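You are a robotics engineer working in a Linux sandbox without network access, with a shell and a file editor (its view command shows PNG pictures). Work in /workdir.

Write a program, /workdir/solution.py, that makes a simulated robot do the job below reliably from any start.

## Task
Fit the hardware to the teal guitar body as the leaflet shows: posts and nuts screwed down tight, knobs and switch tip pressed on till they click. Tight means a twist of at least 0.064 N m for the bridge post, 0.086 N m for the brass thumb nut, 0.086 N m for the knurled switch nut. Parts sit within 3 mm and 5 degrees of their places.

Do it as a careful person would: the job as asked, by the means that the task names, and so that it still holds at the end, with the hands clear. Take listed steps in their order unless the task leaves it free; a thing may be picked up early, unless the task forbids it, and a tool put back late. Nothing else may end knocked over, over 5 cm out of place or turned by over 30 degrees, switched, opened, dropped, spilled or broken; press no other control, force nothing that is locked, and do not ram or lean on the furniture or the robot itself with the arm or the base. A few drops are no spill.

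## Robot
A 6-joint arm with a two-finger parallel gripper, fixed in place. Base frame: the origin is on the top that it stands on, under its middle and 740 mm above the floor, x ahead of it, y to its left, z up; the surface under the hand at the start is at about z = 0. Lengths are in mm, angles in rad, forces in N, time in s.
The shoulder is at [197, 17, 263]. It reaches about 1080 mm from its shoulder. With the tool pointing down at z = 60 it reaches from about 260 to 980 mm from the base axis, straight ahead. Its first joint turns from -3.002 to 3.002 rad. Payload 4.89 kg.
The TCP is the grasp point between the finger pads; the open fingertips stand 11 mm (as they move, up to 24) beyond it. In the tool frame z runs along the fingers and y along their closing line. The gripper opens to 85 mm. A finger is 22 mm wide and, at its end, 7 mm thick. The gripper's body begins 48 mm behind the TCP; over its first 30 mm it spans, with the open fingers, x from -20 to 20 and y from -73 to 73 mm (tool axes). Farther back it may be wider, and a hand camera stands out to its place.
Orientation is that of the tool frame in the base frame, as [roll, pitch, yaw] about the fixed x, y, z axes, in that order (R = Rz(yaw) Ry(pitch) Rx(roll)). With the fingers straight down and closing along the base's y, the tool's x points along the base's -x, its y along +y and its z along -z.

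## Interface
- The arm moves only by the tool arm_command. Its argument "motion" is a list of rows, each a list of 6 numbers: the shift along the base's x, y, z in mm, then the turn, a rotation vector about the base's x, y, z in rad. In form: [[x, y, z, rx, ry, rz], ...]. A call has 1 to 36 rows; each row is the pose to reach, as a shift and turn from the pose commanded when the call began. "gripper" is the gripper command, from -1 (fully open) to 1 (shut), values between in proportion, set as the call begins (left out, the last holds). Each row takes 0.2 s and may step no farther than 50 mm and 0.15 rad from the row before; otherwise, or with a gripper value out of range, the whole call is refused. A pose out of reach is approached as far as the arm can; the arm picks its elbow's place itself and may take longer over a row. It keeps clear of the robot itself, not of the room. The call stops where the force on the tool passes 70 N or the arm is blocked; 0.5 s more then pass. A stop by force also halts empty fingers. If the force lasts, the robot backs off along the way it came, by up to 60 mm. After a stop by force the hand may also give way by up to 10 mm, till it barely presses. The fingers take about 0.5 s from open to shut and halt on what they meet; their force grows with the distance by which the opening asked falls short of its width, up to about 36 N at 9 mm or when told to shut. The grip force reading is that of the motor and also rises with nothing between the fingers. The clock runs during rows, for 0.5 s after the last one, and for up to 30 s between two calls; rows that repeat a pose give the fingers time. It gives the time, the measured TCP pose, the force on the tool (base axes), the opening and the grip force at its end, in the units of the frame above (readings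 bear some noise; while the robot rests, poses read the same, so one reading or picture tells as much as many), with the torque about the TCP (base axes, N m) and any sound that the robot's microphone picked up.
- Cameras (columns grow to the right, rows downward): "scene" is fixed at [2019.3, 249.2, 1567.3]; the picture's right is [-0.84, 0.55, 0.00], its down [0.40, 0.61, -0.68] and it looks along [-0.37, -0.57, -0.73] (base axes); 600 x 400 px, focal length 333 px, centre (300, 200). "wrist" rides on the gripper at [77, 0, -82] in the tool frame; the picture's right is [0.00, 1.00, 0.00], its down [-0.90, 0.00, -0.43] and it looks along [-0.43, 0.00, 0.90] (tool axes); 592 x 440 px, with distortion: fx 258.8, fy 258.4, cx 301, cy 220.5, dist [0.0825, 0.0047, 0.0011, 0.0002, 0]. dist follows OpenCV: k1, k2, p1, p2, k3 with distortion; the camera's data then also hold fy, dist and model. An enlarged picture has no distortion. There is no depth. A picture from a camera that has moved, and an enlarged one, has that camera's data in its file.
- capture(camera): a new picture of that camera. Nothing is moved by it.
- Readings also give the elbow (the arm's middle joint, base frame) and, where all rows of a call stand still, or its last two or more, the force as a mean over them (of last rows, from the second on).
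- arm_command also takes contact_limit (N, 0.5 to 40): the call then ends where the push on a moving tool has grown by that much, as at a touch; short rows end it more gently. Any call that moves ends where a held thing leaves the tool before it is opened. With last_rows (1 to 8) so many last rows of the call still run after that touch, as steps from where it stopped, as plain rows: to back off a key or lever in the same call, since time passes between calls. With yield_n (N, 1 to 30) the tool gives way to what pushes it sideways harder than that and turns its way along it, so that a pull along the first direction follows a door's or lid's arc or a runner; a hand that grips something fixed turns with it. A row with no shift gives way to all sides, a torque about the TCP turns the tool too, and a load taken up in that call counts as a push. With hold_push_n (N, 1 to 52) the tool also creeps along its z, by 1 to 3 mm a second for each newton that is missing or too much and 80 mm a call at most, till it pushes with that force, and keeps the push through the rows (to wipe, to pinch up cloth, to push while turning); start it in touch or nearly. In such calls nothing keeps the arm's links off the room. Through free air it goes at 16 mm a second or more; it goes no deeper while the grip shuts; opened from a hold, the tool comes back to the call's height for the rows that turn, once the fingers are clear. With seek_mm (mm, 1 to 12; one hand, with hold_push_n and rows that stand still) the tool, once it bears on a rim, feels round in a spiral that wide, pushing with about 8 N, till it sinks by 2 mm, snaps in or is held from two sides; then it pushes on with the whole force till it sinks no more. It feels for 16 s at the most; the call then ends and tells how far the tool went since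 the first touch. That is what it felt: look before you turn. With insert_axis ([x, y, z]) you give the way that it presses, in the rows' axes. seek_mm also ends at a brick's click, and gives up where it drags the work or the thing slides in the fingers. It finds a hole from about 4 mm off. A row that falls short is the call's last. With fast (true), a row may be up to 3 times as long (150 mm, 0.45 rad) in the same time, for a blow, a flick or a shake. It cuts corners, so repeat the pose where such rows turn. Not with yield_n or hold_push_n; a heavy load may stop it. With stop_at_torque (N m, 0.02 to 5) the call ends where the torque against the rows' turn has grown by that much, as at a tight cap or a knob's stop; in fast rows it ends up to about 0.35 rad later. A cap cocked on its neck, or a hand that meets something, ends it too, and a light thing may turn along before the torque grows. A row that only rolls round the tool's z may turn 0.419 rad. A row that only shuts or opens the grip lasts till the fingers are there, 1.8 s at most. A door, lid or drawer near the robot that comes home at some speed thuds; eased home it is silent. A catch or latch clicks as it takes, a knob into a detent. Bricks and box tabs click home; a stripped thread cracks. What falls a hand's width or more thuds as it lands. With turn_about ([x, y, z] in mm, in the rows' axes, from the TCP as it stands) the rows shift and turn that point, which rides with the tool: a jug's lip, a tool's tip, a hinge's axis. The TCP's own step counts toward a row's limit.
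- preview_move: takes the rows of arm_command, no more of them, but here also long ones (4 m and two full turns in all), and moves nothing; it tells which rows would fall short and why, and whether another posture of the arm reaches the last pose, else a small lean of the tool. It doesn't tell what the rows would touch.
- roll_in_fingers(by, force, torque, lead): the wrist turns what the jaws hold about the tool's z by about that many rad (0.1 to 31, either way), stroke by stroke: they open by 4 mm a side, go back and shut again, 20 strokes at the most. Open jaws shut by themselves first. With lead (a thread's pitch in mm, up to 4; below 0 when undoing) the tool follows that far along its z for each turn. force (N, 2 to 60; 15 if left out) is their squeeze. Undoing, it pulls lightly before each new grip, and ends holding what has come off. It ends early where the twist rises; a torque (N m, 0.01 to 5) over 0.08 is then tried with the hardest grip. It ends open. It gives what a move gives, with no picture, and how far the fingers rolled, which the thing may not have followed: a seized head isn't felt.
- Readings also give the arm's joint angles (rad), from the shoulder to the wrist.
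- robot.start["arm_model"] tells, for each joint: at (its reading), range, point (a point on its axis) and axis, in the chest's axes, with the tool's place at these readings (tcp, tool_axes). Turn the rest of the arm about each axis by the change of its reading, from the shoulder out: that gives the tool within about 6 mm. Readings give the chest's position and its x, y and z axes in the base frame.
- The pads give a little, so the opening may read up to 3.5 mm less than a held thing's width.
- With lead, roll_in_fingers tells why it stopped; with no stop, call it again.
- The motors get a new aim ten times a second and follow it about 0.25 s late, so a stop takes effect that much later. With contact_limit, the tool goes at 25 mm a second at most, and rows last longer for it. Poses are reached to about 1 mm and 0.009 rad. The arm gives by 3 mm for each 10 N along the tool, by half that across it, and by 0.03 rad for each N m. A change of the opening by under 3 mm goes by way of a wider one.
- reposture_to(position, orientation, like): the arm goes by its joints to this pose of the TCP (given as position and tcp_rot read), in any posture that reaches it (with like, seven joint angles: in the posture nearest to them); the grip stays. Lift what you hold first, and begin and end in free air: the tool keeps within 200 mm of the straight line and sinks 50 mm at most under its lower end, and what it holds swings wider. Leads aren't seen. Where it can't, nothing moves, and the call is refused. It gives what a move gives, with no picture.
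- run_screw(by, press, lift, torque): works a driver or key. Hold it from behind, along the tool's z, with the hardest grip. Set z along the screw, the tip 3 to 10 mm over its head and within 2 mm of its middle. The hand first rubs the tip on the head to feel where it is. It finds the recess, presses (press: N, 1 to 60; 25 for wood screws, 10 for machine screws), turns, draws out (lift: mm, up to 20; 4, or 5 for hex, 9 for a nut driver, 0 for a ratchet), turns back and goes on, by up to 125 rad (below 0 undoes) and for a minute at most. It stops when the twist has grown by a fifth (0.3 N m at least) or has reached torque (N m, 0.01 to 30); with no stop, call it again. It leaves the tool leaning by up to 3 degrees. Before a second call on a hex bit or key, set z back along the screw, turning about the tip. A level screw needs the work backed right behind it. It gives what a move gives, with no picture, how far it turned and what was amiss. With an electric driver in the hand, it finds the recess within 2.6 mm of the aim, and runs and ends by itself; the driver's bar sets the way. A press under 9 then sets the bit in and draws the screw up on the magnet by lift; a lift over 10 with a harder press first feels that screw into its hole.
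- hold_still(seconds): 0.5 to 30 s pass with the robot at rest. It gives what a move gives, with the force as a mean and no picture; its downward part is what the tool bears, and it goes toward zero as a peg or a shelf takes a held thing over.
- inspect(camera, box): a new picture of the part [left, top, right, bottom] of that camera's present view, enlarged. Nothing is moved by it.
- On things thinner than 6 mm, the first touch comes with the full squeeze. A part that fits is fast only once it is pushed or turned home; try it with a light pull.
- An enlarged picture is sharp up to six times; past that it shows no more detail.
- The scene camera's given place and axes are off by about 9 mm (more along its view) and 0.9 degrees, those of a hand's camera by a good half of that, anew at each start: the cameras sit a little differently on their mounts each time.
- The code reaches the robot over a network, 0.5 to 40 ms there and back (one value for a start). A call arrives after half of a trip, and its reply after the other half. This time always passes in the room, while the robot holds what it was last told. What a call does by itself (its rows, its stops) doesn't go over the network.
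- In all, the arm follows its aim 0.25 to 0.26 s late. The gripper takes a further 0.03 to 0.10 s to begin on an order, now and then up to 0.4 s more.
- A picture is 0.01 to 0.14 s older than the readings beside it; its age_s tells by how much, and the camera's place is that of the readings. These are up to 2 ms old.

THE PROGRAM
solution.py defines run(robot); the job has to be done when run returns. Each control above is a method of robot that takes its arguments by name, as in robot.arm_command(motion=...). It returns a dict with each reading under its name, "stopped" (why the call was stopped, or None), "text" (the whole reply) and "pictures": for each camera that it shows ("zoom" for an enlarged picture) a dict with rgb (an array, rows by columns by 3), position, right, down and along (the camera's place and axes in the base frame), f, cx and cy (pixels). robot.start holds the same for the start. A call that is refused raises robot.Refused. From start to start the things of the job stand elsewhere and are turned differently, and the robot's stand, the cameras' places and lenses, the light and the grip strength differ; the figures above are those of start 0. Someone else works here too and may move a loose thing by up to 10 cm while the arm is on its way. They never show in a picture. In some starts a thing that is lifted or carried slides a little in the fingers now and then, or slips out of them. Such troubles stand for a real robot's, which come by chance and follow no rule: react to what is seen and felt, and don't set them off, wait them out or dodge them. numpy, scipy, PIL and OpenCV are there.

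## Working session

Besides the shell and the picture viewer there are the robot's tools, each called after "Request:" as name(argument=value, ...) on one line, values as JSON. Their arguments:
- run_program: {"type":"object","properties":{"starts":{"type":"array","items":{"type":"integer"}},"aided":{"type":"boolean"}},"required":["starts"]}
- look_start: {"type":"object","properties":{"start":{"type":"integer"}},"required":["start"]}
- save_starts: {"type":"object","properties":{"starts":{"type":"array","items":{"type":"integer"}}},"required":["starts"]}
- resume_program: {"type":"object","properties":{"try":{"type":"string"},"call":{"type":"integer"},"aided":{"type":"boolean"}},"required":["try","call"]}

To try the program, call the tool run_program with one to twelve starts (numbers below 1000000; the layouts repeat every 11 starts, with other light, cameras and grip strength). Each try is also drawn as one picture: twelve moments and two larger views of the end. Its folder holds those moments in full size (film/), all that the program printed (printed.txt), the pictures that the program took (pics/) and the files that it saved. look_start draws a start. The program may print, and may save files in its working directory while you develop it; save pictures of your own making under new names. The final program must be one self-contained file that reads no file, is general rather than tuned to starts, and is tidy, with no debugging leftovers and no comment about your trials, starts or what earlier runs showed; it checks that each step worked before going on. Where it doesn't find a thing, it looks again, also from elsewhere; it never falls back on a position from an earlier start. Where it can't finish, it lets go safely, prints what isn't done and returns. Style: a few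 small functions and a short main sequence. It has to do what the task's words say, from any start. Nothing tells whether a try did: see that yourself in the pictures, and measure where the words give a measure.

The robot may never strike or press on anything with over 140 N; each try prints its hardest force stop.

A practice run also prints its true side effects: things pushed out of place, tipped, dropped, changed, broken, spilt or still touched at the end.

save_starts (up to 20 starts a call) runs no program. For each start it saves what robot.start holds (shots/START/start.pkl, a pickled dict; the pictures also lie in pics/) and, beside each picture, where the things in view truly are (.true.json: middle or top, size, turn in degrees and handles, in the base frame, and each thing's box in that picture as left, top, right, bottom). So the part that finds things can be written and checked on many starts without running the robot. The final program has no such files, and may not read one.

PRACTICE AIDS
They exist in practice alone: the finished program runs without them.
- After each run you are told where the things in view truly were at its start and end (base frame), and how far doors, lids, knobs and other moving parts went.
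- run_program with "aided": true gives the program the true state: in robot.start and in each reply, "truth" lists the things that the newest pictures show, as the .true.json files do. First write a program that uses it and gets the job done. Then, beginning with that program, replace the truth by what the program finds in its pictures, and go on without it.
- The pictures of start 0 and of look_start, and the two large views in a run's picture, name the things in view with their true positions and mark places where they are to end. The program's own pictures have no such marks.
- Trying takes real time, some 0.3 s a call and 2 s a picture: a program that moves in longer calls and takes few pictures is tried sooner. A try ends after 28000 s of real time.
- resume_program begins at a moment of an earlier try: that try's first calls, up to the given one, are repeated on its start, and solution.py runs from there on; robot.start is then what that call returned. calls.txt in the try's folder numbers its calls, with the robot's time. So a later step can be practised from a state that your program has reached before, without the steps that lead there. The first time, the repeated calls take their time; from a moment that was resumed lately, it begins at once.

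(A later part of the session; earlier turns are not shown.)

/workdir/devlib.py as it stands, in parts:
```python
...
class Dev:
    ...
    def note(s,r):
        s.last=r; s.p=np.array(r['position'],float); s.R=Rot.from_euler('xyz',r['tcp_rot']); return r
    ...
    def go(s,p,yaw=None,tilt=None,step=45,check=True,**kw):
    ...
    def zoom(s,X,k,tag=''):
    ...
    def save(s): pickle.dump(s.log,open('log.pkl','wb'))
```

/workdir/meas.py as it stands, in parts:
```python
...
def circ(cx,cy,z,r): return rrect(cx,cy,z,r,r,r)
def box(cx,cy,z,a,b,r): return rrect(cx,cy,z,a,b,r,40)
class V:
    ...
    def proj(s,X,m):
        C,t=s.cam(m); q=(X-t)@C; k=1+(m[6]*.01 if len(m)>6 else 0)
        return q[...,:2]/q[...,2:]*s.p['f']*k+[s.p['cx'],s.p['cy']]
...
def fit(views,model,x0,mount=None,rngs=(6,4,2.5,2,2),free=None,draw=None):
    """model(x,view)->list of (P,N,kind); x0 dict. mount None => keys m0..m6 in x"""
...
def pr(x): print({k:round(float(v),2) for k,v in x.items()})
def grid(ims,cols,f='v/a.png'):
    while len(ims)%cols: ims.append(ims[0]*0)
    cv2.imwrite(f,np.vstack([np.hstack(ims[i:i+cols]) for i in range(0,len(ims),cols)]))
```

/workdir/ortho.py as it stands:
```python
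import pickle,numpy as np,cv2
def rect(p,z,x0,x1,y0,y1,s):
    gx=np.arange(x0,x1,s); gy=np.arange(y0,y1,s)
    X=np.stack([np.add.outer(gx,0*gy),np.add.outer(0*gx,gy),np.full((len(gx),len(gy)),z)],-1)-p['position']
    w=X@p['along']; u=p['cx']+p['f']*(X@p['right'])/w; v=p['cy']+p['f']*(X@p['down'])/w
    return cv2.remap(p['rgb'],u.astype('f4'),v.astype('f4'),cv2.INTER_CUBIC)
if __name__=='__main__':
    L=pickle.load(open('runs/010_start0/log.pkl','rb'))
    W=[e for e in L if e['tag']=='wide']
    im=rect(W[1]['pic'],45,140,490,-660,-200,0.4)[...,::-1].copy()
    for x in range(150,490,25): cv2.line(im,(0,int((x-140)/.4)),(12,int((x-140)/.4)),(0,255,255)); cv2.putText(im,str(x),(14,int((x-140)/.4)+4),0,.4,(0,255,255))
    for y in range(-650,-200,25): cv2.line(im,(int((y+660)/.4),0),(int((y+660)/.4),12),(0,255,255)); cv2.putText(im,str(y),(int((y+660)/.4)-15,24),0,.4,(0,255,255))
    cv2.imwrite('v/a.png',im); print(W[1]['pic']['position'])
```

```bash
cd /workdir; cat > cal1.py <<'E'
from meas import *
L=pickle.load(open('runs/010_start0/log.pkl','rb'))
z=pickle.load(open('cal0.pkl','rb'))
x={f'm{i}':z[i] for i in range(7)}
x.update(X=310.55,Y=-480.4,yaw=0.,Z=42.2,bs=37,br=6.4,bi=4.1,bz=1.5,sx=-46.2,ss=41,sr=6.8,sz=4,jx=-114,jy=-51.6,jr=11,pr=7.5,pz=.6,
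 p1x=-86,p1y=-103.8,p2x=-34,p2y=-118,p3x=18,p3y=-106,p4x=64.8,p4y=-82,c1=50.5,c2=106,c3=161.3,wa=19.7,sa=9.7,cb=35.6,cr=3,csr=5.5)
def model(p,v):
    c=dict(bush=[circ(0,s*p['bs'],p['bz'],r) for s in(-1,1) for r in(p['br'],p['bi'])],stud=[circ(p['sx'],s*p['ss'],p['sz'],p['sr']) for s in(-1,1)],
      jack=[circ(p['jx'],p['jy'],0,p['jr'])],pot=[circ(p[f'p{i}x'],p[f'p{i}y'],p['pz'],p['pr']) for i in(1,2,3,4)],
      cav=[box(p['c1'],0,0,p['wa'],p['cb'],p['cr']),box(p['c2'],0,0,p['sa'],p['cb'],p['csr']),box(p['c3'],0,0,p['wa'],p['cb'],p['cr'])])
    t=v.e['tag']; t=t if t in('jack','wide') else t[:-1]
    c=c['cav']+c['jack']+c['pot'] if t=='wide' else c[t]
    R=Rot.from_rotvec([0,0,np.pi/2+p['yaw']*.01]).as_matrix()
    return [(P@R.T+[p['X'],p['Y'],p['Z']],N@R.T,0) for P,N in c]
W=[V(e) for e in L if e['tag'][:3] in('bus','stu','jac','pot','cav','wid')]
for v in W: v.k=max(.5,v.p['f']/1500)
y,ims=fit(W,model,x,None,(8,5,3),draw=(70,330,.8)); pr(y)
y['m6']=0
y2,_=fit(W,model,y,None,(4,3),free=[k for k in y if k!='m6']); pr(y2)
pickle.dump(y2,open('cal1.pkl','wb'))
grid([i for i,v in zip(ims,W) if v.e['tag'][:3]=='cav'][:8],4)
E
time python3 cal1.py
```

```text
median res 0.34 11403
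{'m0': -1.92, 'm1': -1.31, 'm2': -1.43, 'm3': 0.04, 'm4': -0.71, 'm5': 0.24, 'm6': -0.18, 'X': 310.01, 'Y': -480.4, 'yaw': 0.08, 'Z': 42.23, 'bs': 37.1, 'br': 6.39, 'bi': 4.25, 'bz': 1.92, 'sx': -46.39, 'ss': 41.18, 'sr': 6.43, 'sz': 4.02, 'jx': -113.97, 'jy': -51.89, 'jr': 11.21, 'pr': 7.33, 'pz': 0.58, 'p1x': -86.01, 'p1y': -104.03, 'p2x': -34.02, 'p2y': -118.04, 'p3x': 17.96, 'p3y': -106.04, 'p4x': 64.91, 'p4y': -82.07, 'c1': 50.03, 'c2': 104.97, 'c3': 159.84, 'wa': 19.56, 'sa': 9.57, 'cb': 35.55, 'cr': 3.18, 'csr': 6.27}
median res 0.34 11418
{'m0': -1.94, 'm1': -1.29, 'm2': -1.79, 'm3': 0.05, 'm4': -0.7, 'm5': 0.25, 'm6': 0.0, 'X': 310.01, 'Y': -480.4, 'yaw': 0.08, 'Z': 42.22, 'bs': 37.1, 'br': 6.39, 'bi': 4.25, 'bz': 1.92, 'sx': -46.38, 'ss': 41.19, 'sr': 6.43, 'sz': 3.98, 'jx': -113.97, 'jy': -51.88, 'jr': 11.22, 'pr': 7.33, 'pz': 0.58, 'p1x': -86.01, 'p1y': -104.03, 'p2x': -34.03, 'p2y': -118.03, 'p3x': 17.96, 'p3y': -106.04, 'p4x': 64.91, 'p4y': -82.07, 'c1': 50.03, 'c2': 104.97, 'c3': 159.84, 'wa': 19.55, 'sa': 9.57, 'cb': 35.55, 'cr': 3.18, 'csr': 6.25}
real	6m8.103s
user	6m12.311s
sys	0m1.063s
```

```bash
cd /workdir; cat > m2.py <<'E'
from meas import *
L=pickle.load(open('runs/010_start0/log.pkl','rb'))
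c=pickle.load(open('cal1.pkl','rb')); m=np.array([c[f'm{i}'] for i in range(6)])
def views(*t): return [V(e) for e in L if e['tag'] in t]
def rounds(tag,xy,cs,W=None,rngs=(7,4,3,2,2)):
    x=dict(x=xy[0],y=xy[1])
    for i,(r,z,k) in enumerate(cs): x[f'r{i}']=r; x[f'z{i}']=z
    mod=lambda p,v:[(*circ(p['x'],p['y'],p[f'z{i}'],p[f'r{i}']),k) for i,(_,_,k) in enumerate(cs)]
    W=W or views(tag)
    x,_=fit(W,mod,x,m,(10,6),free=['x','y'])
    x,ims=fit(W,mod,x,m,rngs,draw=(3,300,1.1)); print(tag,end=' '); pr(x); return ims[:3]
I=[]
I+=rounds('post',(147,-726),[(8.4,22,0),(1.3,34,0),(9,16.3,1)])
I+=rounds('nut',(160.3,-809),[(7.3,26,0),(3.7,26,0),(8,16.3,1)])
I+=rounds('knob',(304,-681),[(7.7,16,0),(12,0.3,1),(12,14,1)])
I+=rounds('cup',(465,-813),[(3.2,24,0),(8.8,24,0),(9.8,25,0),(13.5,25,0),(14.5,24,1),(10.6,0.5,1)])
I+=rounds('disc',(190,-116),[(16.3,22,0),(6.5,22,0)])
I+=rounds('snut',(193,-68),[(9.3,20,0),(6.7,20,0),(10,12.3,1)])
I+=rounds('sw',(234,-290),[(5,53,0),(6,52,1),(1.2,69,0),(6,42.2,1)])
I+=rounds('stud2',(351,-526.6),[(6.4,46.2,0),(2,66,0),(7,42.2,1)])
I+=rounds('pot4',(392,-415.5),[(7.4,42.8,0),(2,57,0)])
I+=rounds('bush2',(347,-480.4),[(6.4,44,0),(4.2,44,0)])
grid(I,6)
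E
time python3 m2.py | grep -v median
```

```text
post {'x': 146.5, 'y': -726.5, 'r0': 8.41, 'z0': 22.14, 'r1': 0.98, 'z1': 34.23, 'r2': 8.43, 'z2': 14.92}
nut {'x': 160.15, 'y': -809.32, 'r0': 7.3, 'z0': 26.52, 'r1': 3.78, 'z1': 26.56, 'r2': 7.89, 'z2': 17.1}
knob {'x': 303.68, 'y': -681.49, 'r0': 7.73, 'z0': 16.5, 'r1': 11.74, 'z1': 0.72, 'r2': 11.7, 'z2': 13.87}
cup {'x': 464.97, 'y': -813.91, 'r0': 3.25, 'z0': 24.52, 'r1': 8.98, 'z1': 24.54, 'r2': 9.94, 'z2': 25.72, 'r3': 13.47, 'z3': 25.74, 'r4': 14.43, 'z4': 24.65, 'r5': 10.73, 'z5': 2.47}
disc {'x': 190.06, 'y': -116.52, 'r0': 16.41, 'z0': 22.18, 'r1': 6.44, 'z1': 22.67}
snut {'x': 193.42, 'y': -68.66, 'r0': 9.29, 'z0': 20.43, 'r1': 6.46, 'z1': 19.74, 'r2': 9.59, 'z2': 11.67}
sw {'x': 234.29, 'y': -290.35, 'r0': 4.55, 'z0': 51.42, 'r1': 6.57, 'z1': 54.05, 'r2': 0.72, 'z2': 68.18, 'r3': 5.66, 'z3': 42.97}
stud2 {'x': 351.17, 'y': -526.61, 'r0': 6.36, 'z0': 46.07, 'r1': 1.99, 'z1': 64.35, 'r2': 6.38, 'z2': 41.81}
pot4 {'x': 392.02, 'y': -415.38, 'r0': 7.3, 'z0': 42.65, 'r1': 2.16, 'z1': 56.12}
bush2 {'x': 347.09, 'y': -480.35, 'r0': 6.39, 'z0': 44.14, 'r1': 4.27, 'z1': 44.16}
real	0m18.038s
user	0m20.806s
sys	0m0.576s
```

View /workdir/v/a.png

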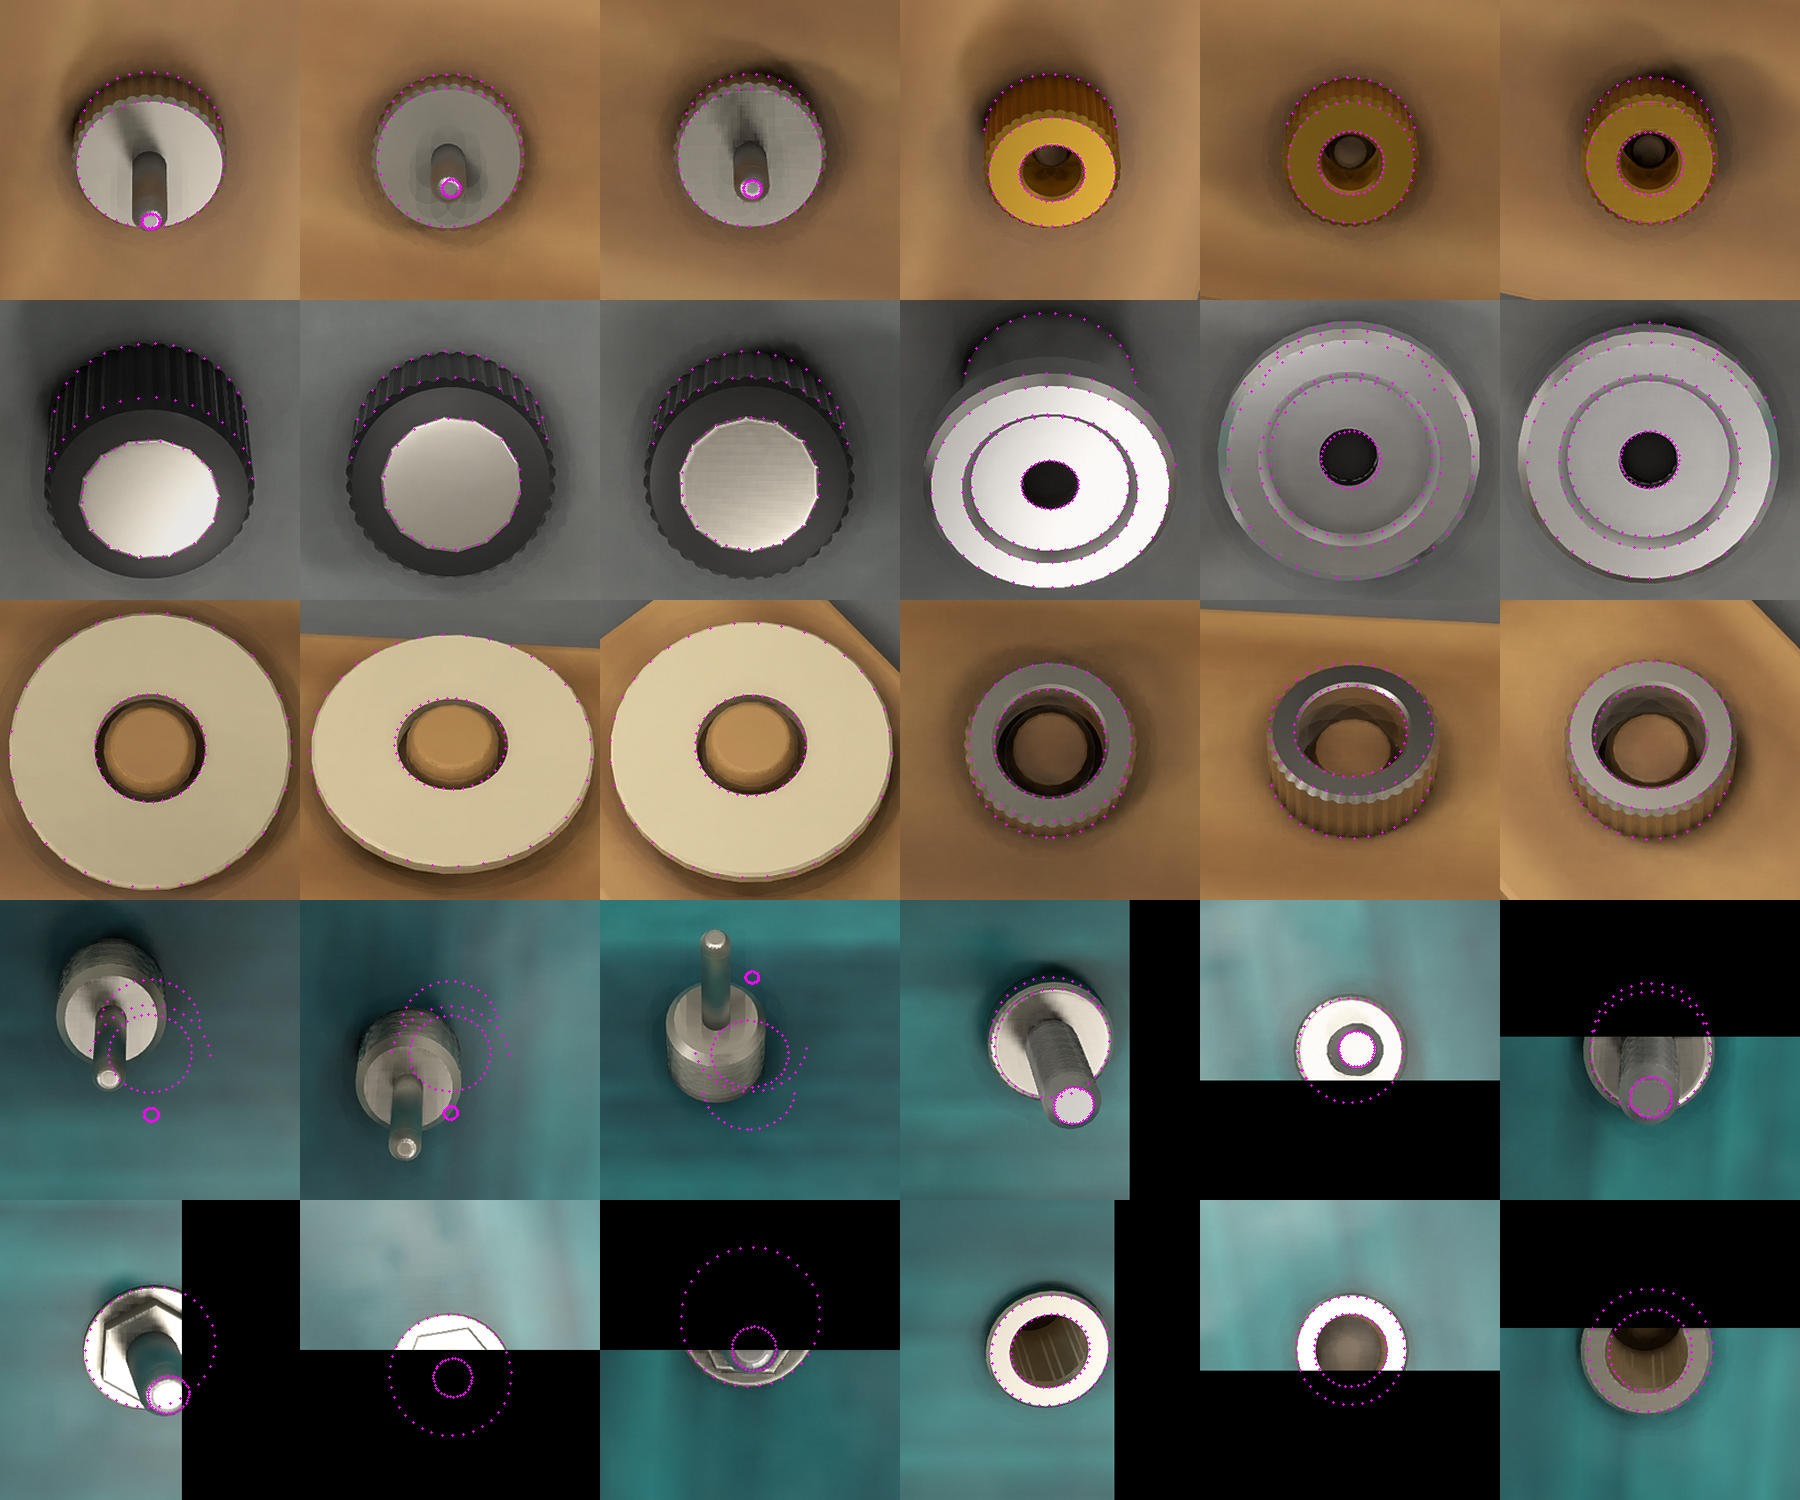

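```bash
cd /workdir; cat > m3.py <<'E'
exec(open('m2.py').read().split('I=[]')[0])
I=rounds('sw',(230,-295.4),[(5,53,0),(6,52,1),(1.1,69,0),(6,42.2,1)])
I+=rounds('pot3',(416,-462.4),[(7.3,42.7,0),(2,56,0)])
grid(I,6,'v/b.png')
def longp(tag,xyw,x0,f):
    x=dict(x=xyw[0],y=xyw[1],w=xyw[2],**x0)
    def mod(p,v):
        R=Rot.from_rotvec([0,0,p['w']],degrees=True).as_matrix()
        return [(P@R.T+[p['x'],p['y'],0],N@R.T,k) for (P,N),k in f(p)]
    W=views(tag)
    x,_=fit(W,mod,x,m,(6,4),free=['x','y','w'])
    x,ims=fit(W,mod,x,m,(4,3,2,2),draw=(3,480,1.15)); print(tag,end=' '); pr(x); return ims[:2]
I=[]
I+=longp('tail',(397,-754.5,71),dict(a=8,b=49,z=12.3,h=41,hr=3.4,A=9.5,B=50.5,Z=10.5,F=.3),lambda p:[(box(0,0,p['z'],p['a'],p['b'],p['a']),0),(box(0,0,p['F'],p['A'],p['B'],p['A']),1)]+[(circ(0,s*p['h'],p['z'],p['hr']),0) for s in(-1,1)])
I+=longp('bridge',(423,-689.5,98),dict(a=6,b=43.5,z=10.3,h=37,hr=2.4,A=6.5,B=44,F=.3),lambda p:[(box(0,0,p['z'],p['a'],p['b'],p['a']),0),(box(0,0,p['F'],p['A'],p['B'],p['A']),1)]+[(circ(0,s*p['h'],p['z'],p['hr']),0) for s in(-1,1)])
I+=longp('wring',(313,-147.5,88),dict(a=23,b=44,r=3,z=7.3,A=19.6,B=35.6,R=3,hx=17,hy=40,hr=1.5),lambda p:[(box(0,0,p['z'],p['a'],p['b'],p['r']),0),(box(0,0,p['z'],p['A'],p['B'],p['R']),0)]+[(circ(t*p['hx'],s*p['hy'],p['z'],p['hr']),0) for s in(-1,1) for t in(-1,1)])
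I+=longp('sring',(341,-82.5,97),dict(a=13,b=44,r=3,z=7.3,A=9.6,B=35.6,R=6,hy=40,hr=1.5),lambda p:[(box(0,0,p['z'],p['a'],p['b'],p['r']),0),(box(0,0,p['z'],p['A'],p['B'],p['R']),0)]+[(circ(0,s*p['hy'],p['z'],p['hr']),0) for s in(-1,1)])
dots=lambda p,xs:[(circ(t*p['dx'],s*p['dy'],p['dz'],p['dr']),0) for s in np.arange(-2.5,3) for t in xs]
I+=longp('black',(426,-169.5,95),dict(a=19,b=35,r=3,z=20,dx=9.5,dy=10.4,dz=22.3,dr=2.4),lambda p:[(box(0,0,p['z'],p['a'],p['b'],p['r']),0)]+dots(p,(-1,1)))
I+=longp('silver',(425,5.5,87),dict(a=18.5,b=34.5,r=3,z=22,dx=9.5,dy=10.4,dz=22.3,dr=2.4),lambda p:[(box(0,0,p['z'],p['a'],p['b'],p['r']),0)]+dots(p,(-1,1)))
I+=longp('slim',(452,-58.5,97),dict(a=8.7,b=34.7,r=8,z=22,dx=0,dy=10.4,dz=22.3,dr=2.4),lambda p:[(box(0,0,p['z'],p['a'],p['b'],p['r']),0)]+dots(p,(0,)))
grid([i[60:420] for i in I],4)
E
time python3 m3.py | grep -v median
```

```text
sw {'x': 229.85, 'y': -294.37, 'r0': 4.98, 'z0': 52.22, 'r1': 5.99, 'z1': 51.25, 'r2': 1.1, 'z2': 68.91, 'r3': 5.58, 'z3': 41.39}
pot3 {'x': 416.08, 'y': -462.43, 'r0': 7.3, 'z0': 42.87, 'r1': 1.92, 'z1': 56.56}
tail {'x': 397.08, 'y': -754.22, 'w': 71.05, 'a': 8.8, 'b': 49.79, 'z': 11.39, 'h': 41.16, 'hr': 3.43, 'A': 8.57, 'B': 50.34, 'Z': 10.5, 'F': 0.41}
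bridge {'x': 423.0, 'y': -689.66, 'w': 98.22, 'a': 6.36, 'b': 43.15, 'z': 9.61, 'h': 36.92, 'hr': 2.42, 'A': 5.86, 'B': 43.46, 'F': -1.64}
wring {'x': 312.61, 'y': -147.39, 'w': 88.1, 'a': 22.92, 'b': 43.58, 'r': 2.89, 'z': 7.42, 'A': 19.62, 'B': 35.58, 'R': 3.06, 'hx': 16.96, 'hy': 39.91, 'hr': 1.3}
sring {'x': 340.77, 'y': -81.8, 'w': 96.94, 'a': 12.97, 'b': 43.66, 'r': 2.87, 'z': 7.23, 'A': 9.66, 'B': 35.6, 'R': 6.1, 'hy': 39.94, 'hr': 1.31}
black {'x': 425.75, 'y': -169.51, 'w': 95.2, 'a': 18.81, 'b': 34.67, 'r': 2.91, 'z': 20.41, 'dx': 9.39, 'dy': 9.99, 'dz': 22.42, 'dr': 2.27}
silver {'x': 425.19, 'y': 5.27, 'w': 86.68, 'a': 18.25, 'b': 34.32, 'r': 2.29, 'z': 20.89, 'dx': 9.39, 'dy': 9.97, 'dz': 22.37, 'dr': 2.4}
slim {'x': 451.65, 'y': -58.21, 'w': 96.83, 'a': 8.7, 'b': 34.65, 'r': 7.91, 'z': 21.74, 'dx': 0.0, 'dy': 9.99, 'dz': 22.14, 'dr': 2.4}
real	0m30.491s
user	0m45.344s
sys	0m0.423s
```

View /workdir/v/a.png

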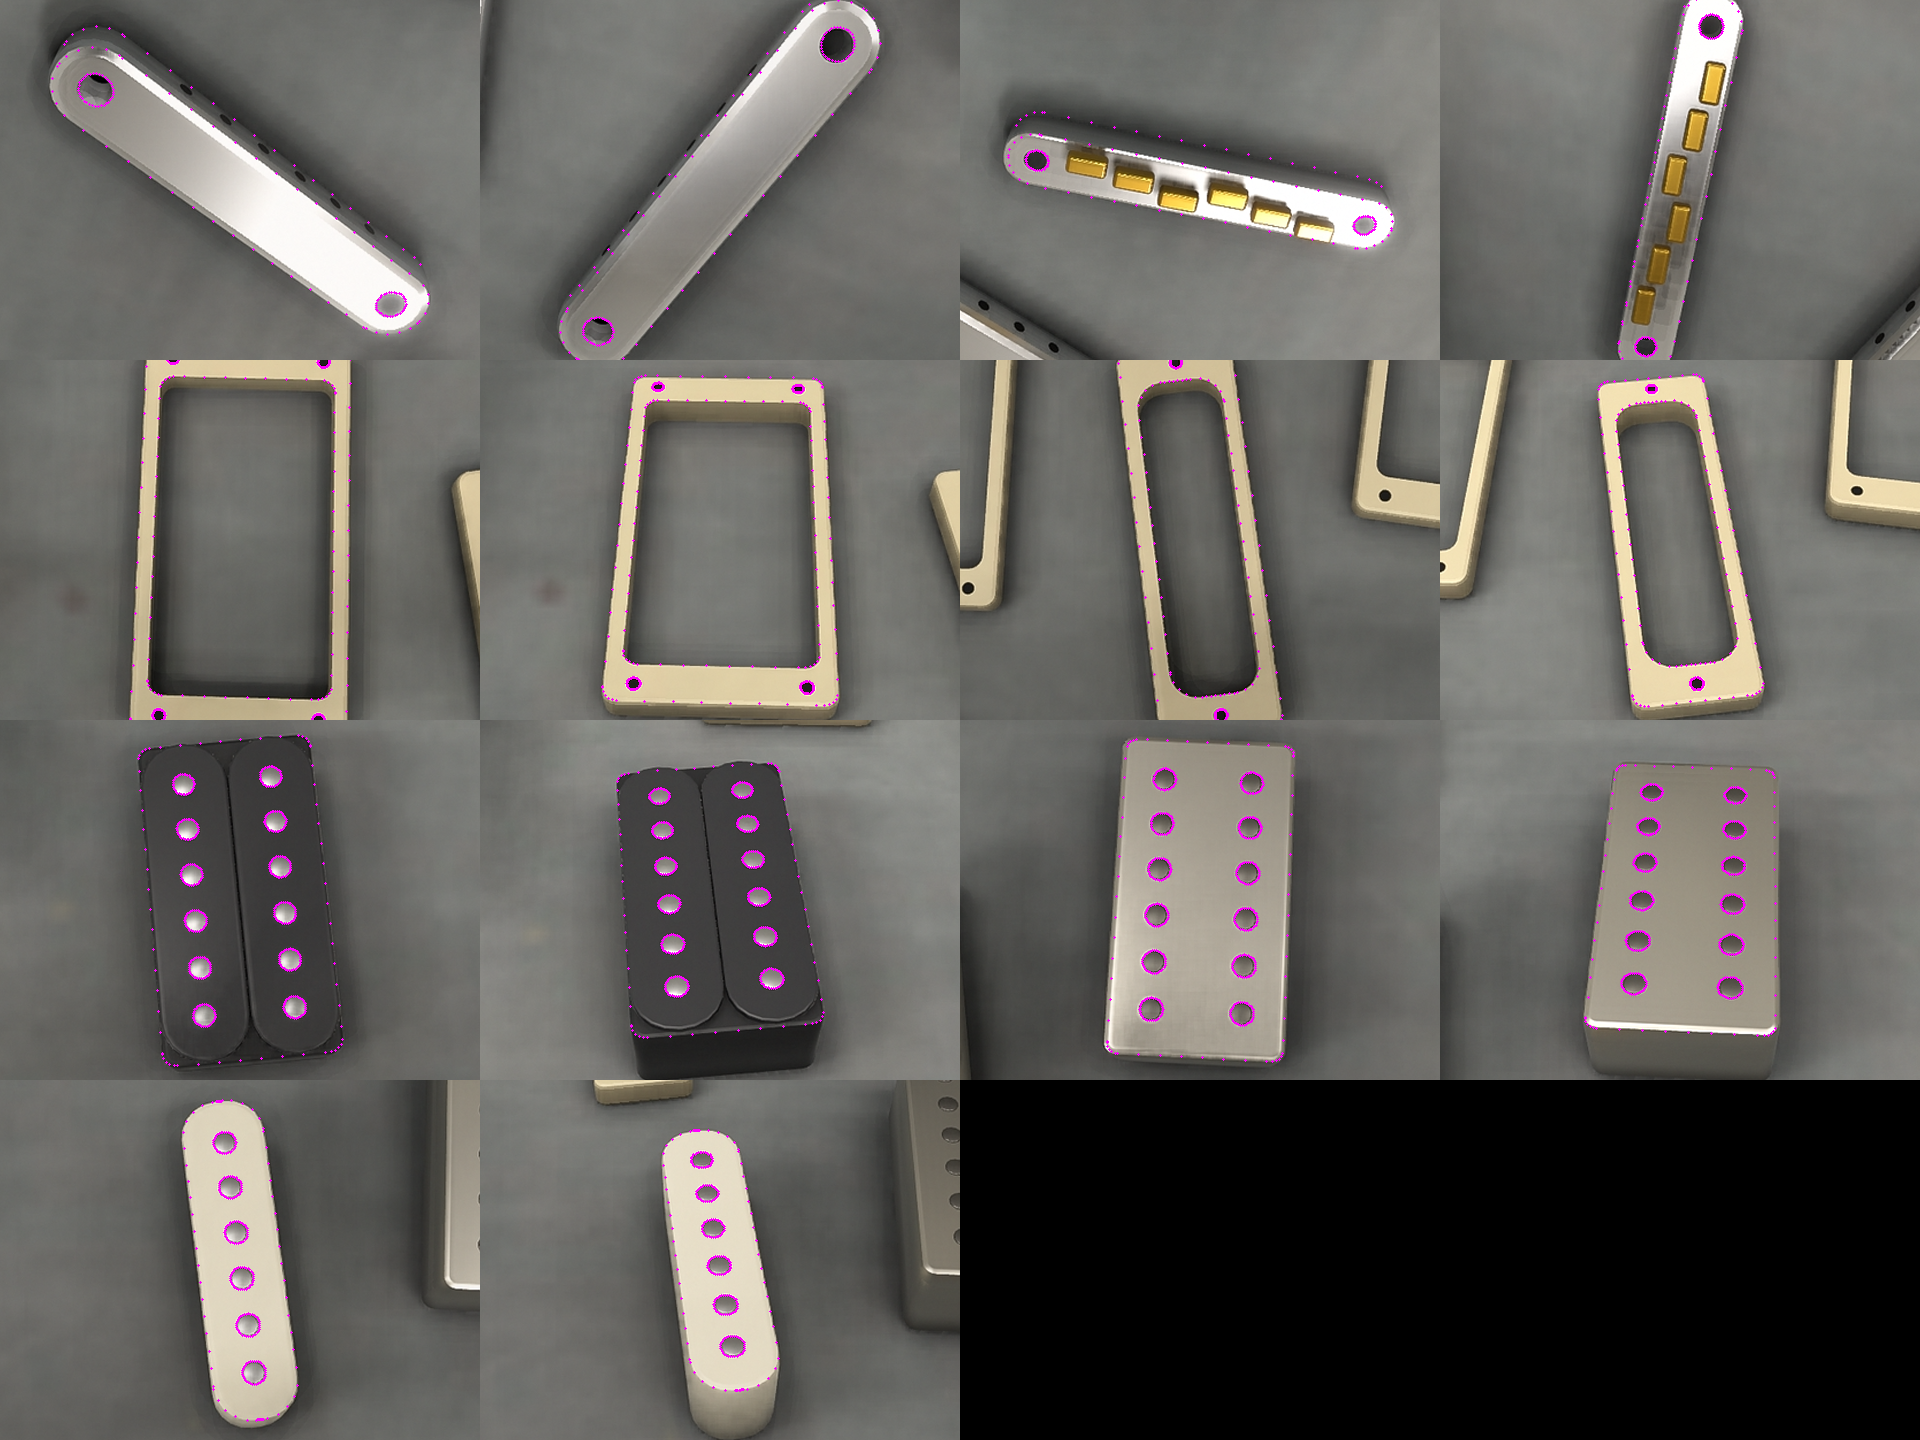

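View /workdir/v/b.png

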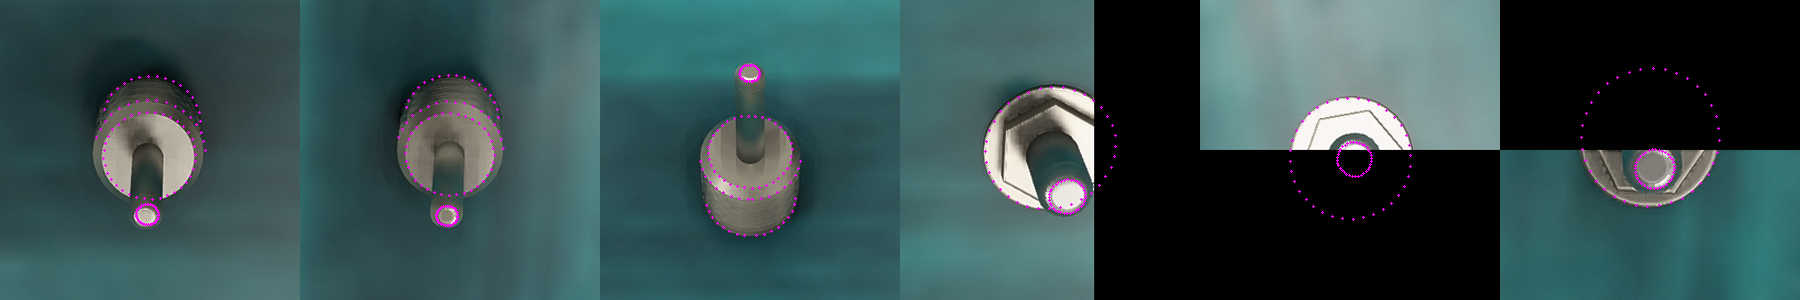

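```bash
cd /workdir; cat > e1.py <<'E'
def run(robot):
    d=Dev(robot)
    d.go([330,-450,250],0,0)
    d.go([340,-740,150],0,0)
    for w in (85,54,44,32,20,10):
        g=1-2*w/85
        d.go([340,-740,40],gripper=g); d.note(robot.hold_still(seconds=1))
        d.zoom(d.p,1.6,f'w{w}')
        r=d.note(robot.arm_command(motion=[[0,0,-k*1.5,0,0,0] for k in range(1,24)],contact_limit=3))
        a=r['position'][2],r['ft_force'],r['stopped']
        r=d.note(robot.hold_still(seconds=1)); b=r['position'][2],r['ft_force']
        r=d.note(robot.arm_command(motion=[[0,0,-2,0,0,0]]*5)); c=r['position'][2],r['ft_force']
        print(w,r['grip_width'],a,b,c)
    for t in (0.15,0.3,0.6,0.9):
        d.go([340,-740,45],0,t,gripper=1-2*26/85)
        r=d.note(robot.arm_command(motion=[[0,0,-k*1.5,0,0,0] for k in range(1,24)],contact_limit=3))
        r=d.note(robot.hold_still(seconds=1)); print(t,r['position'],r['ft_force'],r['wrist_torque'],r['grip_width'])
    print(r['text'])
    d.go([340,-740,150],0,0)
    sc=robot.start['pictures']['scene']
    q=d.p+[0,0,80]-sc['position']; w=q@sc['along']; u,v=sc['cx']+sc['f']*(q@sc['right'])/w, sc['cy']+sc['f']*(q@sc['down'])/w
    for y in (-0.6,-2.2):
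        d.go(d.p,y,0)
        robot.inspect(camera='scene',box=[u-45,v-30,u+45,v+30])
    d.save()
E
cat devlib.py e1.py > solution.py
```

```text
(no output)
```

Request:
run_program(starts=[0])

```text
start 0: the program ran to its end; ended at 96 s after 70 calls; force stops 0; side effects: none; picture: runs/011_start0/film.png
truly, at the start (base frame, mm): black pickup middle [426.0, -169.0, 11.0], turned 95.0 degrees; wide pickup ring middle [313.0, -147.0, 4.0], turned 88.0 degrees; slim white pickup middle [452.0, -58.0, 11.0], turned 97.0 degrees; slim pickup ring middle [341.0, -82.0, 4.0], turned 97.0 degrees; silver pickup middle [425.0, 6.0, 11.0], turned 87.0 degrees; wide pickup ring middle [296.0, -17.0, 4.0], turned 82.0 degrees; saddle bridge middle [423.0, -689.0, 6.0], turned 98.0 degrees; tailpiece middle [397.0, -754.0, 6.0], turned 71.0 degrees; jack cup middle [465.0, -813.0, 13.0], turned 116.0 degrees; switch disc middle [190.0, -116.0, 21.0], turned 86.0 degrees; bridge post middle [154.0, -767.0, 19.0], turned 99.0 degrees; bridge post middle [147.0, -726.0, 19.0], turned 99.0 degrees; brass thumb nut middle [160.0, -809.0, 21.0], turned 99.0 degrees; control knob middle [304.0, -681.0, 8.0], turned 89.0 degrees; control knob middle [233.0, -769.0, 8.0], turned 112.0 degrees; control knob middle [231.0, -822.0, 8.0], turned 54.0 degrees
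truly, at the end (base frame, mm): black pickup middle [426.0, -169.0, 11.0], turned 95.0 degrees; wide pickup ring middle [313.0, -147.0, 4.0], turned 88.0 degrees; slim white pickup middle [452.0, -58.0, 11.0], turned 97.0 degrees; silver pickup middle [425.0, 6.0, 11.0], turned 87.0 degrees; wide pickup ring middle [296.0, -17.0, 4.0], turned 82.0 degrees; saddle bridge middle [423.0, -689.0, 6.0], turned 98.0 degrees; tailpiece middle [399.0, -753.0, 6.0], turned 70.0 degrees; jack cup middle [465.0, -813.0, 13.0], turned 116.0 degrees; bridge post middle [154.0, -767.0, 19.0], turned 99.0 degrees; bridge post middle [147.0, -726.0, 19.0], turned 99.0 degrees; brass thumb nut middle [160.0, -809.0, 21.0], turned 99.0 degrees; brass thumb nut middle [167.0, -850.0, 21.0], turned 99.0 degrees; control knob middle [304.0, -681.0, 8.0], turned 89.0 degrees; control knob middle [233.0, -769.0, 8.0], turned 112.0 degrees; control knob middle [231.0, -822.0, 8.0], turned 54.0 degrees; control knob middle [429.0, -866.0, 8.0], turned 76.0 degrees
85 85.1 (11.0, [0.4, -0.7, -0.4], "stopped in row 21: the force on the tool changed by as much as was asked; the commanded pose now lies on the row's line, as far along as the tool got") (11.0, [0.1, 0.5, 0.4]) (10.9, [0.1, 0.9, 3.3])
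54 54.1 (20.3, [0.4, -0.4, 0.5], "stopped in row 14: the force on the tool changed by as much as was asked; the commanded pose now lies on the row's line, as far along as the tool got") (20.3, [-0.2, -0.1, 0.5]) (20.2, [-0.1, 1.1, 4.5])
44 44.1 (22.0, [-0.4, 0.5, 0.5], "stopped in row 14: the force on the tool changed by as much as was asked; the commanded pose now lies on the row's line, as far along as the tool got") (22.0, [-0.3, 1.4, 0.2]) (22.0, [-0.7, 1.7, 3.3])
32 32.0 (23.4, [0.2, -0.1, 0.1], "stopped in row 12: the force on the tool changed by as much as was asked; the commanded pose now lies on the row's line, as far along as the tool got") (23.4, [1.0, 0.1, 0.2]) (23.4, [-0.3, 1.7, 3.7])
20 19.7 (23.9, [0.5, 1.2, 0.3], "stopped in row 11: the force on the tool changed by as much as was asked; the commanded pose now lies on the row's line, as far along as the tool got") (24.0, [-0.4, 0.8, 0.2]) (23.9, [0.2, 1.1, 4.5])
10 10.1 (24.3, [-0.8, 0.7, 1.0], "stopped in row 12: the force on the tool changed by as much as was asked; the commanded pose now lies on the row's line, as far along as the tool got") (24.3, [0.0, 0.0, -0.1]) (24.3, [-1.5, 1.2, 4.6])
0.15 [339.4, -740.1, 25.3] [0.5, 0.0, 0.7] [0.05, 0.01, -0.03] 26.4
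0.3 [340.3, -739.8, 26.2] [-0.6, -0.5, -0.1] [0.0, 0.0, 0.0] 26.4
0.6 [339.8, -739.7, 25.9] [0.6, -0.4, 0.6] [0.0, 0.02, 0.0] 26.4
0.9 [340.7, -740.3, 23.4] [-0.1, 0.7, 0.4] [-0.03, 0.04, -0.02] 26.3
clock: 88.0
position: [340.7, -740.3, 23.4]
tcp_rot: [3.134, -0.895, -3.131]
ft_force: [-0.1, 0.7, 0.4]
mean force: [-0.01, 0.1, 0.42]
wrist_torque: [-0.03, 0.04, -0.02]
grip_width: 26.3
grip_force: 0.0
joint angles: [-1.159, 1.33, 0.0, 0.62, 1.485, 2.367, -0.967]
elbow: [231.7, -375.0, 365.4]
chest position: [0.2, -0.0, 263.0]
chest axes: [[1.0, 0.0, 0.0], [0.0, 1.0, 0.0], [0.0, 0.0, 1.0]]
```

```bash
cd /workdir; cat > m4.py <<'E'
from meas import *
L=pickle.load(open('runs/011_start0/log.pkl','rb'))
c=pickle.load(open('cal1.pkl','rb')); m=np.array([c[f'm{i}'] for i in range(6)])
I=[]
for e in L[1:5]:
    v=V(e); r=e['read']; R=Rot.from_euler('xyz',r['tcp_rot']).as_matrix()
    y,z=np.meshgrid(np.arange(-70,70,.3),np.arange(-45,35,.3))
    u=v.proj(np.stack([y*0+11,y,z],-1)@R.T+r['position'],m).astype('f4')
    im=cv2.remap(v.p['rgb'][...,::-1],u[...,0],u[...,1],1); im=np.clip(im*1.8,0,255).astype('u1')
    for a in range(-60,70,10): cv2.putText(im,str(a),(int((a+70)/.3)-8,255),0,.3,(0,255,255)); cv2.line(im,(int((a+70)/.3),0),(int((a+70)/.3),245),(0,120,120))
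    for a in range(-40,35,10): cv2.putText(im,str(a),(0,int((a+45)/.3)),0,.3,(0,255,255)); cv2.line(im,(15,int((a+45)/.3)),(500,int((a+45)/.3)),(0,120,120))
    I.append(im)
import glob
for f in sorted(glob.glob('runs/011_start0/pics/*zoom.png'))[-2:]: I.append(cv2.resize(cv2.imread(f)[30:-30],I[0].shape[1::-1]))
grid(I,3)
E
python3 m4.py
```

```text
(no output)
```

View /workdir/v/a.png

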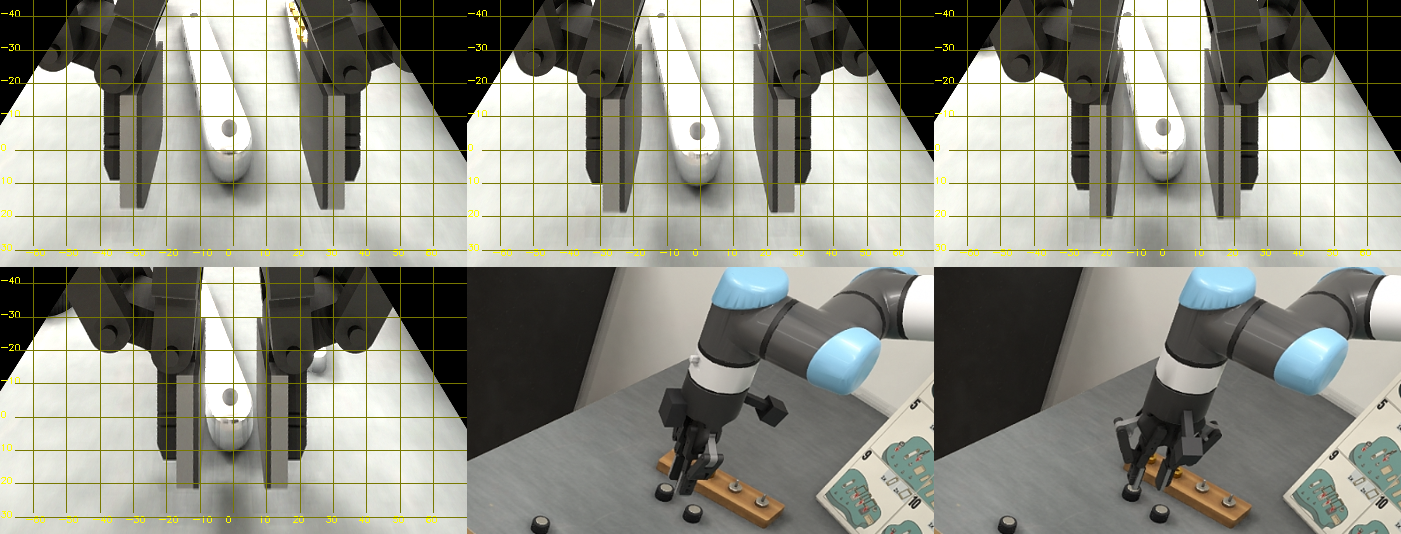

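```bash
cd /workdir; cat > m5.py <<'E'
from meas import *
from ortho import rect
L=pickle.load(open('runs/010_start0/log.pkl','rb'))
A=[];B=[];Q=[]
for e in L:
    r=e['read'];p=e['pic'];R=Rot.from_euler('xyz',r['tcp_rot']).as_matrix()
    A.append(np.c_[R,np.eye(3)]);B.append(p['position']-r['position']); Q.append(Rot.from_matrix(R.T@np.array([p['right'],p['down'],p['along']]).T))
x=np.linalg.lstsq(np.vstack(A),np.concatenate(B),rcond=None)[0]; print(x,(np.vstack(A)@x-np.concatenate(B)).reshape(-1,3).std(0))
Q=Rot.concatenate(Q); print(Q.mean().as_matrix().round(4).tolist(),((Q*Q.mean().inv()).as_rotvec()*1000).std(0))
c=pickle.load(open('cal1.pkl','rb')); m=np.array([c[f'm{i}'] for i in range(6)])
R=Rot.from_rotvec([0,0,np.pi/2+c['yaw']*.01]).as_matrix()
W=[V(e) for e in L if e['tag']=='wide']
x,y=np.meshgrid(np.arange(-170,280,.5),np.arange(-170,170,.5))
I=[]
for v in W:
    u=v.proj(np.stack([x,y,x*0],-1)@R.T+[c['X'],c['Y'],c['Z']],m).astype('f4'); I.append(cv2.remap(v.p['rgb'],u[...,0],u[...,1],cv2.INTER_CUBIC))
M=np.median(I,0).astype('f4'); teal=cv2.GaussianBlur(M[...,1]+M[...,2]-2*M[...,0],(0,0),1)>16
teal=cv2.morphologyEx(teal.astype('u1'),cv2.MORPH_OPEN,np.ones((5,5)))
C=max(cv2.findContours(teal,cv2.RETR_EXTERNAL,cv2.CHAIN_APPROX_NONE)[0],key=len)
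big=cv2.dilate(cv2.fillPoly(teal*0,[C],1),cv2.getStructuringElement(cv2.MORPH_ELLIPSE,(7,7)))
C=max(cv2.findContours(big,cv2.RETR_EXTERNAL,cv2.CHAIN_APPROX_NONE)[0],key=len)
P=cv2.approxPolyDP(C,2.2,True); im=M.astype('u1')[...,::-1].copy(); cv2.polylines(im,[P],True,(255,0,255)); cv2.imwrite('v/a.png',im)
print(len(P),[tuple(int(round(b)) for b in a) for a in P[:,0]*.5-170])
# cavity floors
W=[V(e) for e in L if e['tag'] in('cav1','cav3','cav2','jack','neck')]
def mod(p,v):
    t=v.e['tag']
    cs={'cav1':[(box(50,0,p['d1'],19.5,35.5,3.2),-1)],'cav2':[(box(105,0,p['d2'],9.5,35.5,6.2),-1)],'cav3':[(box(160,0,p['d3'],19.5,35.5,3.2),-1)],'jack':[(circ(-114,-52,p['dj'],11.2),-1)],'neck':[(circ(p['nx']+s*p['ndx'],t*p['ndy'],p['dn'],1.9),0) for s in(-1,1) for t in(-1,1)]}[t]
    return [(P@R.T+[c['X'],c['Y'],c['Z']],N@R.T,k) for (P,N),k in cs]
for d in (-10,-13):
    x,_=fit(W,mod,dict(d1=d,d2=d,d3=d,dj=-22,nx=221,ndx=18,ndy=17,dn=-16),m,(6,4,3,2)); pr(x)
E
python3 m5.py
```

```text
[ 76.87  -0.01 -81.43  -0.44   0.01   0.31] [0.16 0.16 0.15]
[[-0.0013, -0.9025, -0.4307], [1.0, -0.0011, -0.0006], [0.0001, -0.4307, 0.9025]] [1.69 1.7  0.94]
60 [(-144, -99), (-154, -73), (-154, -47), (-151, -35), (-132, 2), (-124, 23), (-126, 46), (-132, 78), (-130, 98), (-126, 110), (-116, 124), (-109, 130), (-94, 140), (-74, 148), (-55, 151), (-24, 151), (16, 140), (80, 109), (102, 104), (124, 105), (176, 120), (197, 120), (218, 113), (228, 106), (234, 100), (243, 87), (248, 74), (253, 54), (254, 35), (254, 27), (251, 26), (196, 26), (193, 22), (192, -14), (193, -24), (194, -26), (250, -28), (250, -31), (241, -36), (231, -46), (228, -52), (225, -62), (231, -93), (230, -101), (224, -113), (212, -122), (199, -125), (186, -124), (136, -106), (120, -104), (106, -104), (80, -113), (32, -140), (2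, -152), (-22, -156), (-57, -156), (-82, -151), (-104, -140), (-114, -134), (-130, -118)]
median res 0.41 1694
{'d1': -9.86, 'd2': -9.81, 'd3': -9.76, 'dj': -23.82, 'nx': 222.32, 'ndx': 17.95, 'ndy': 18.28, 'dn': -15.63}
median res 0.41 1686
{'d1': -9.86, 'd2': -9.81, 'd3': -9.76, 'dj': -23.83, 'nx': 222.32, 'ndx': 17.96, 'ndy': 18.31, 'dn': -15.7}
```

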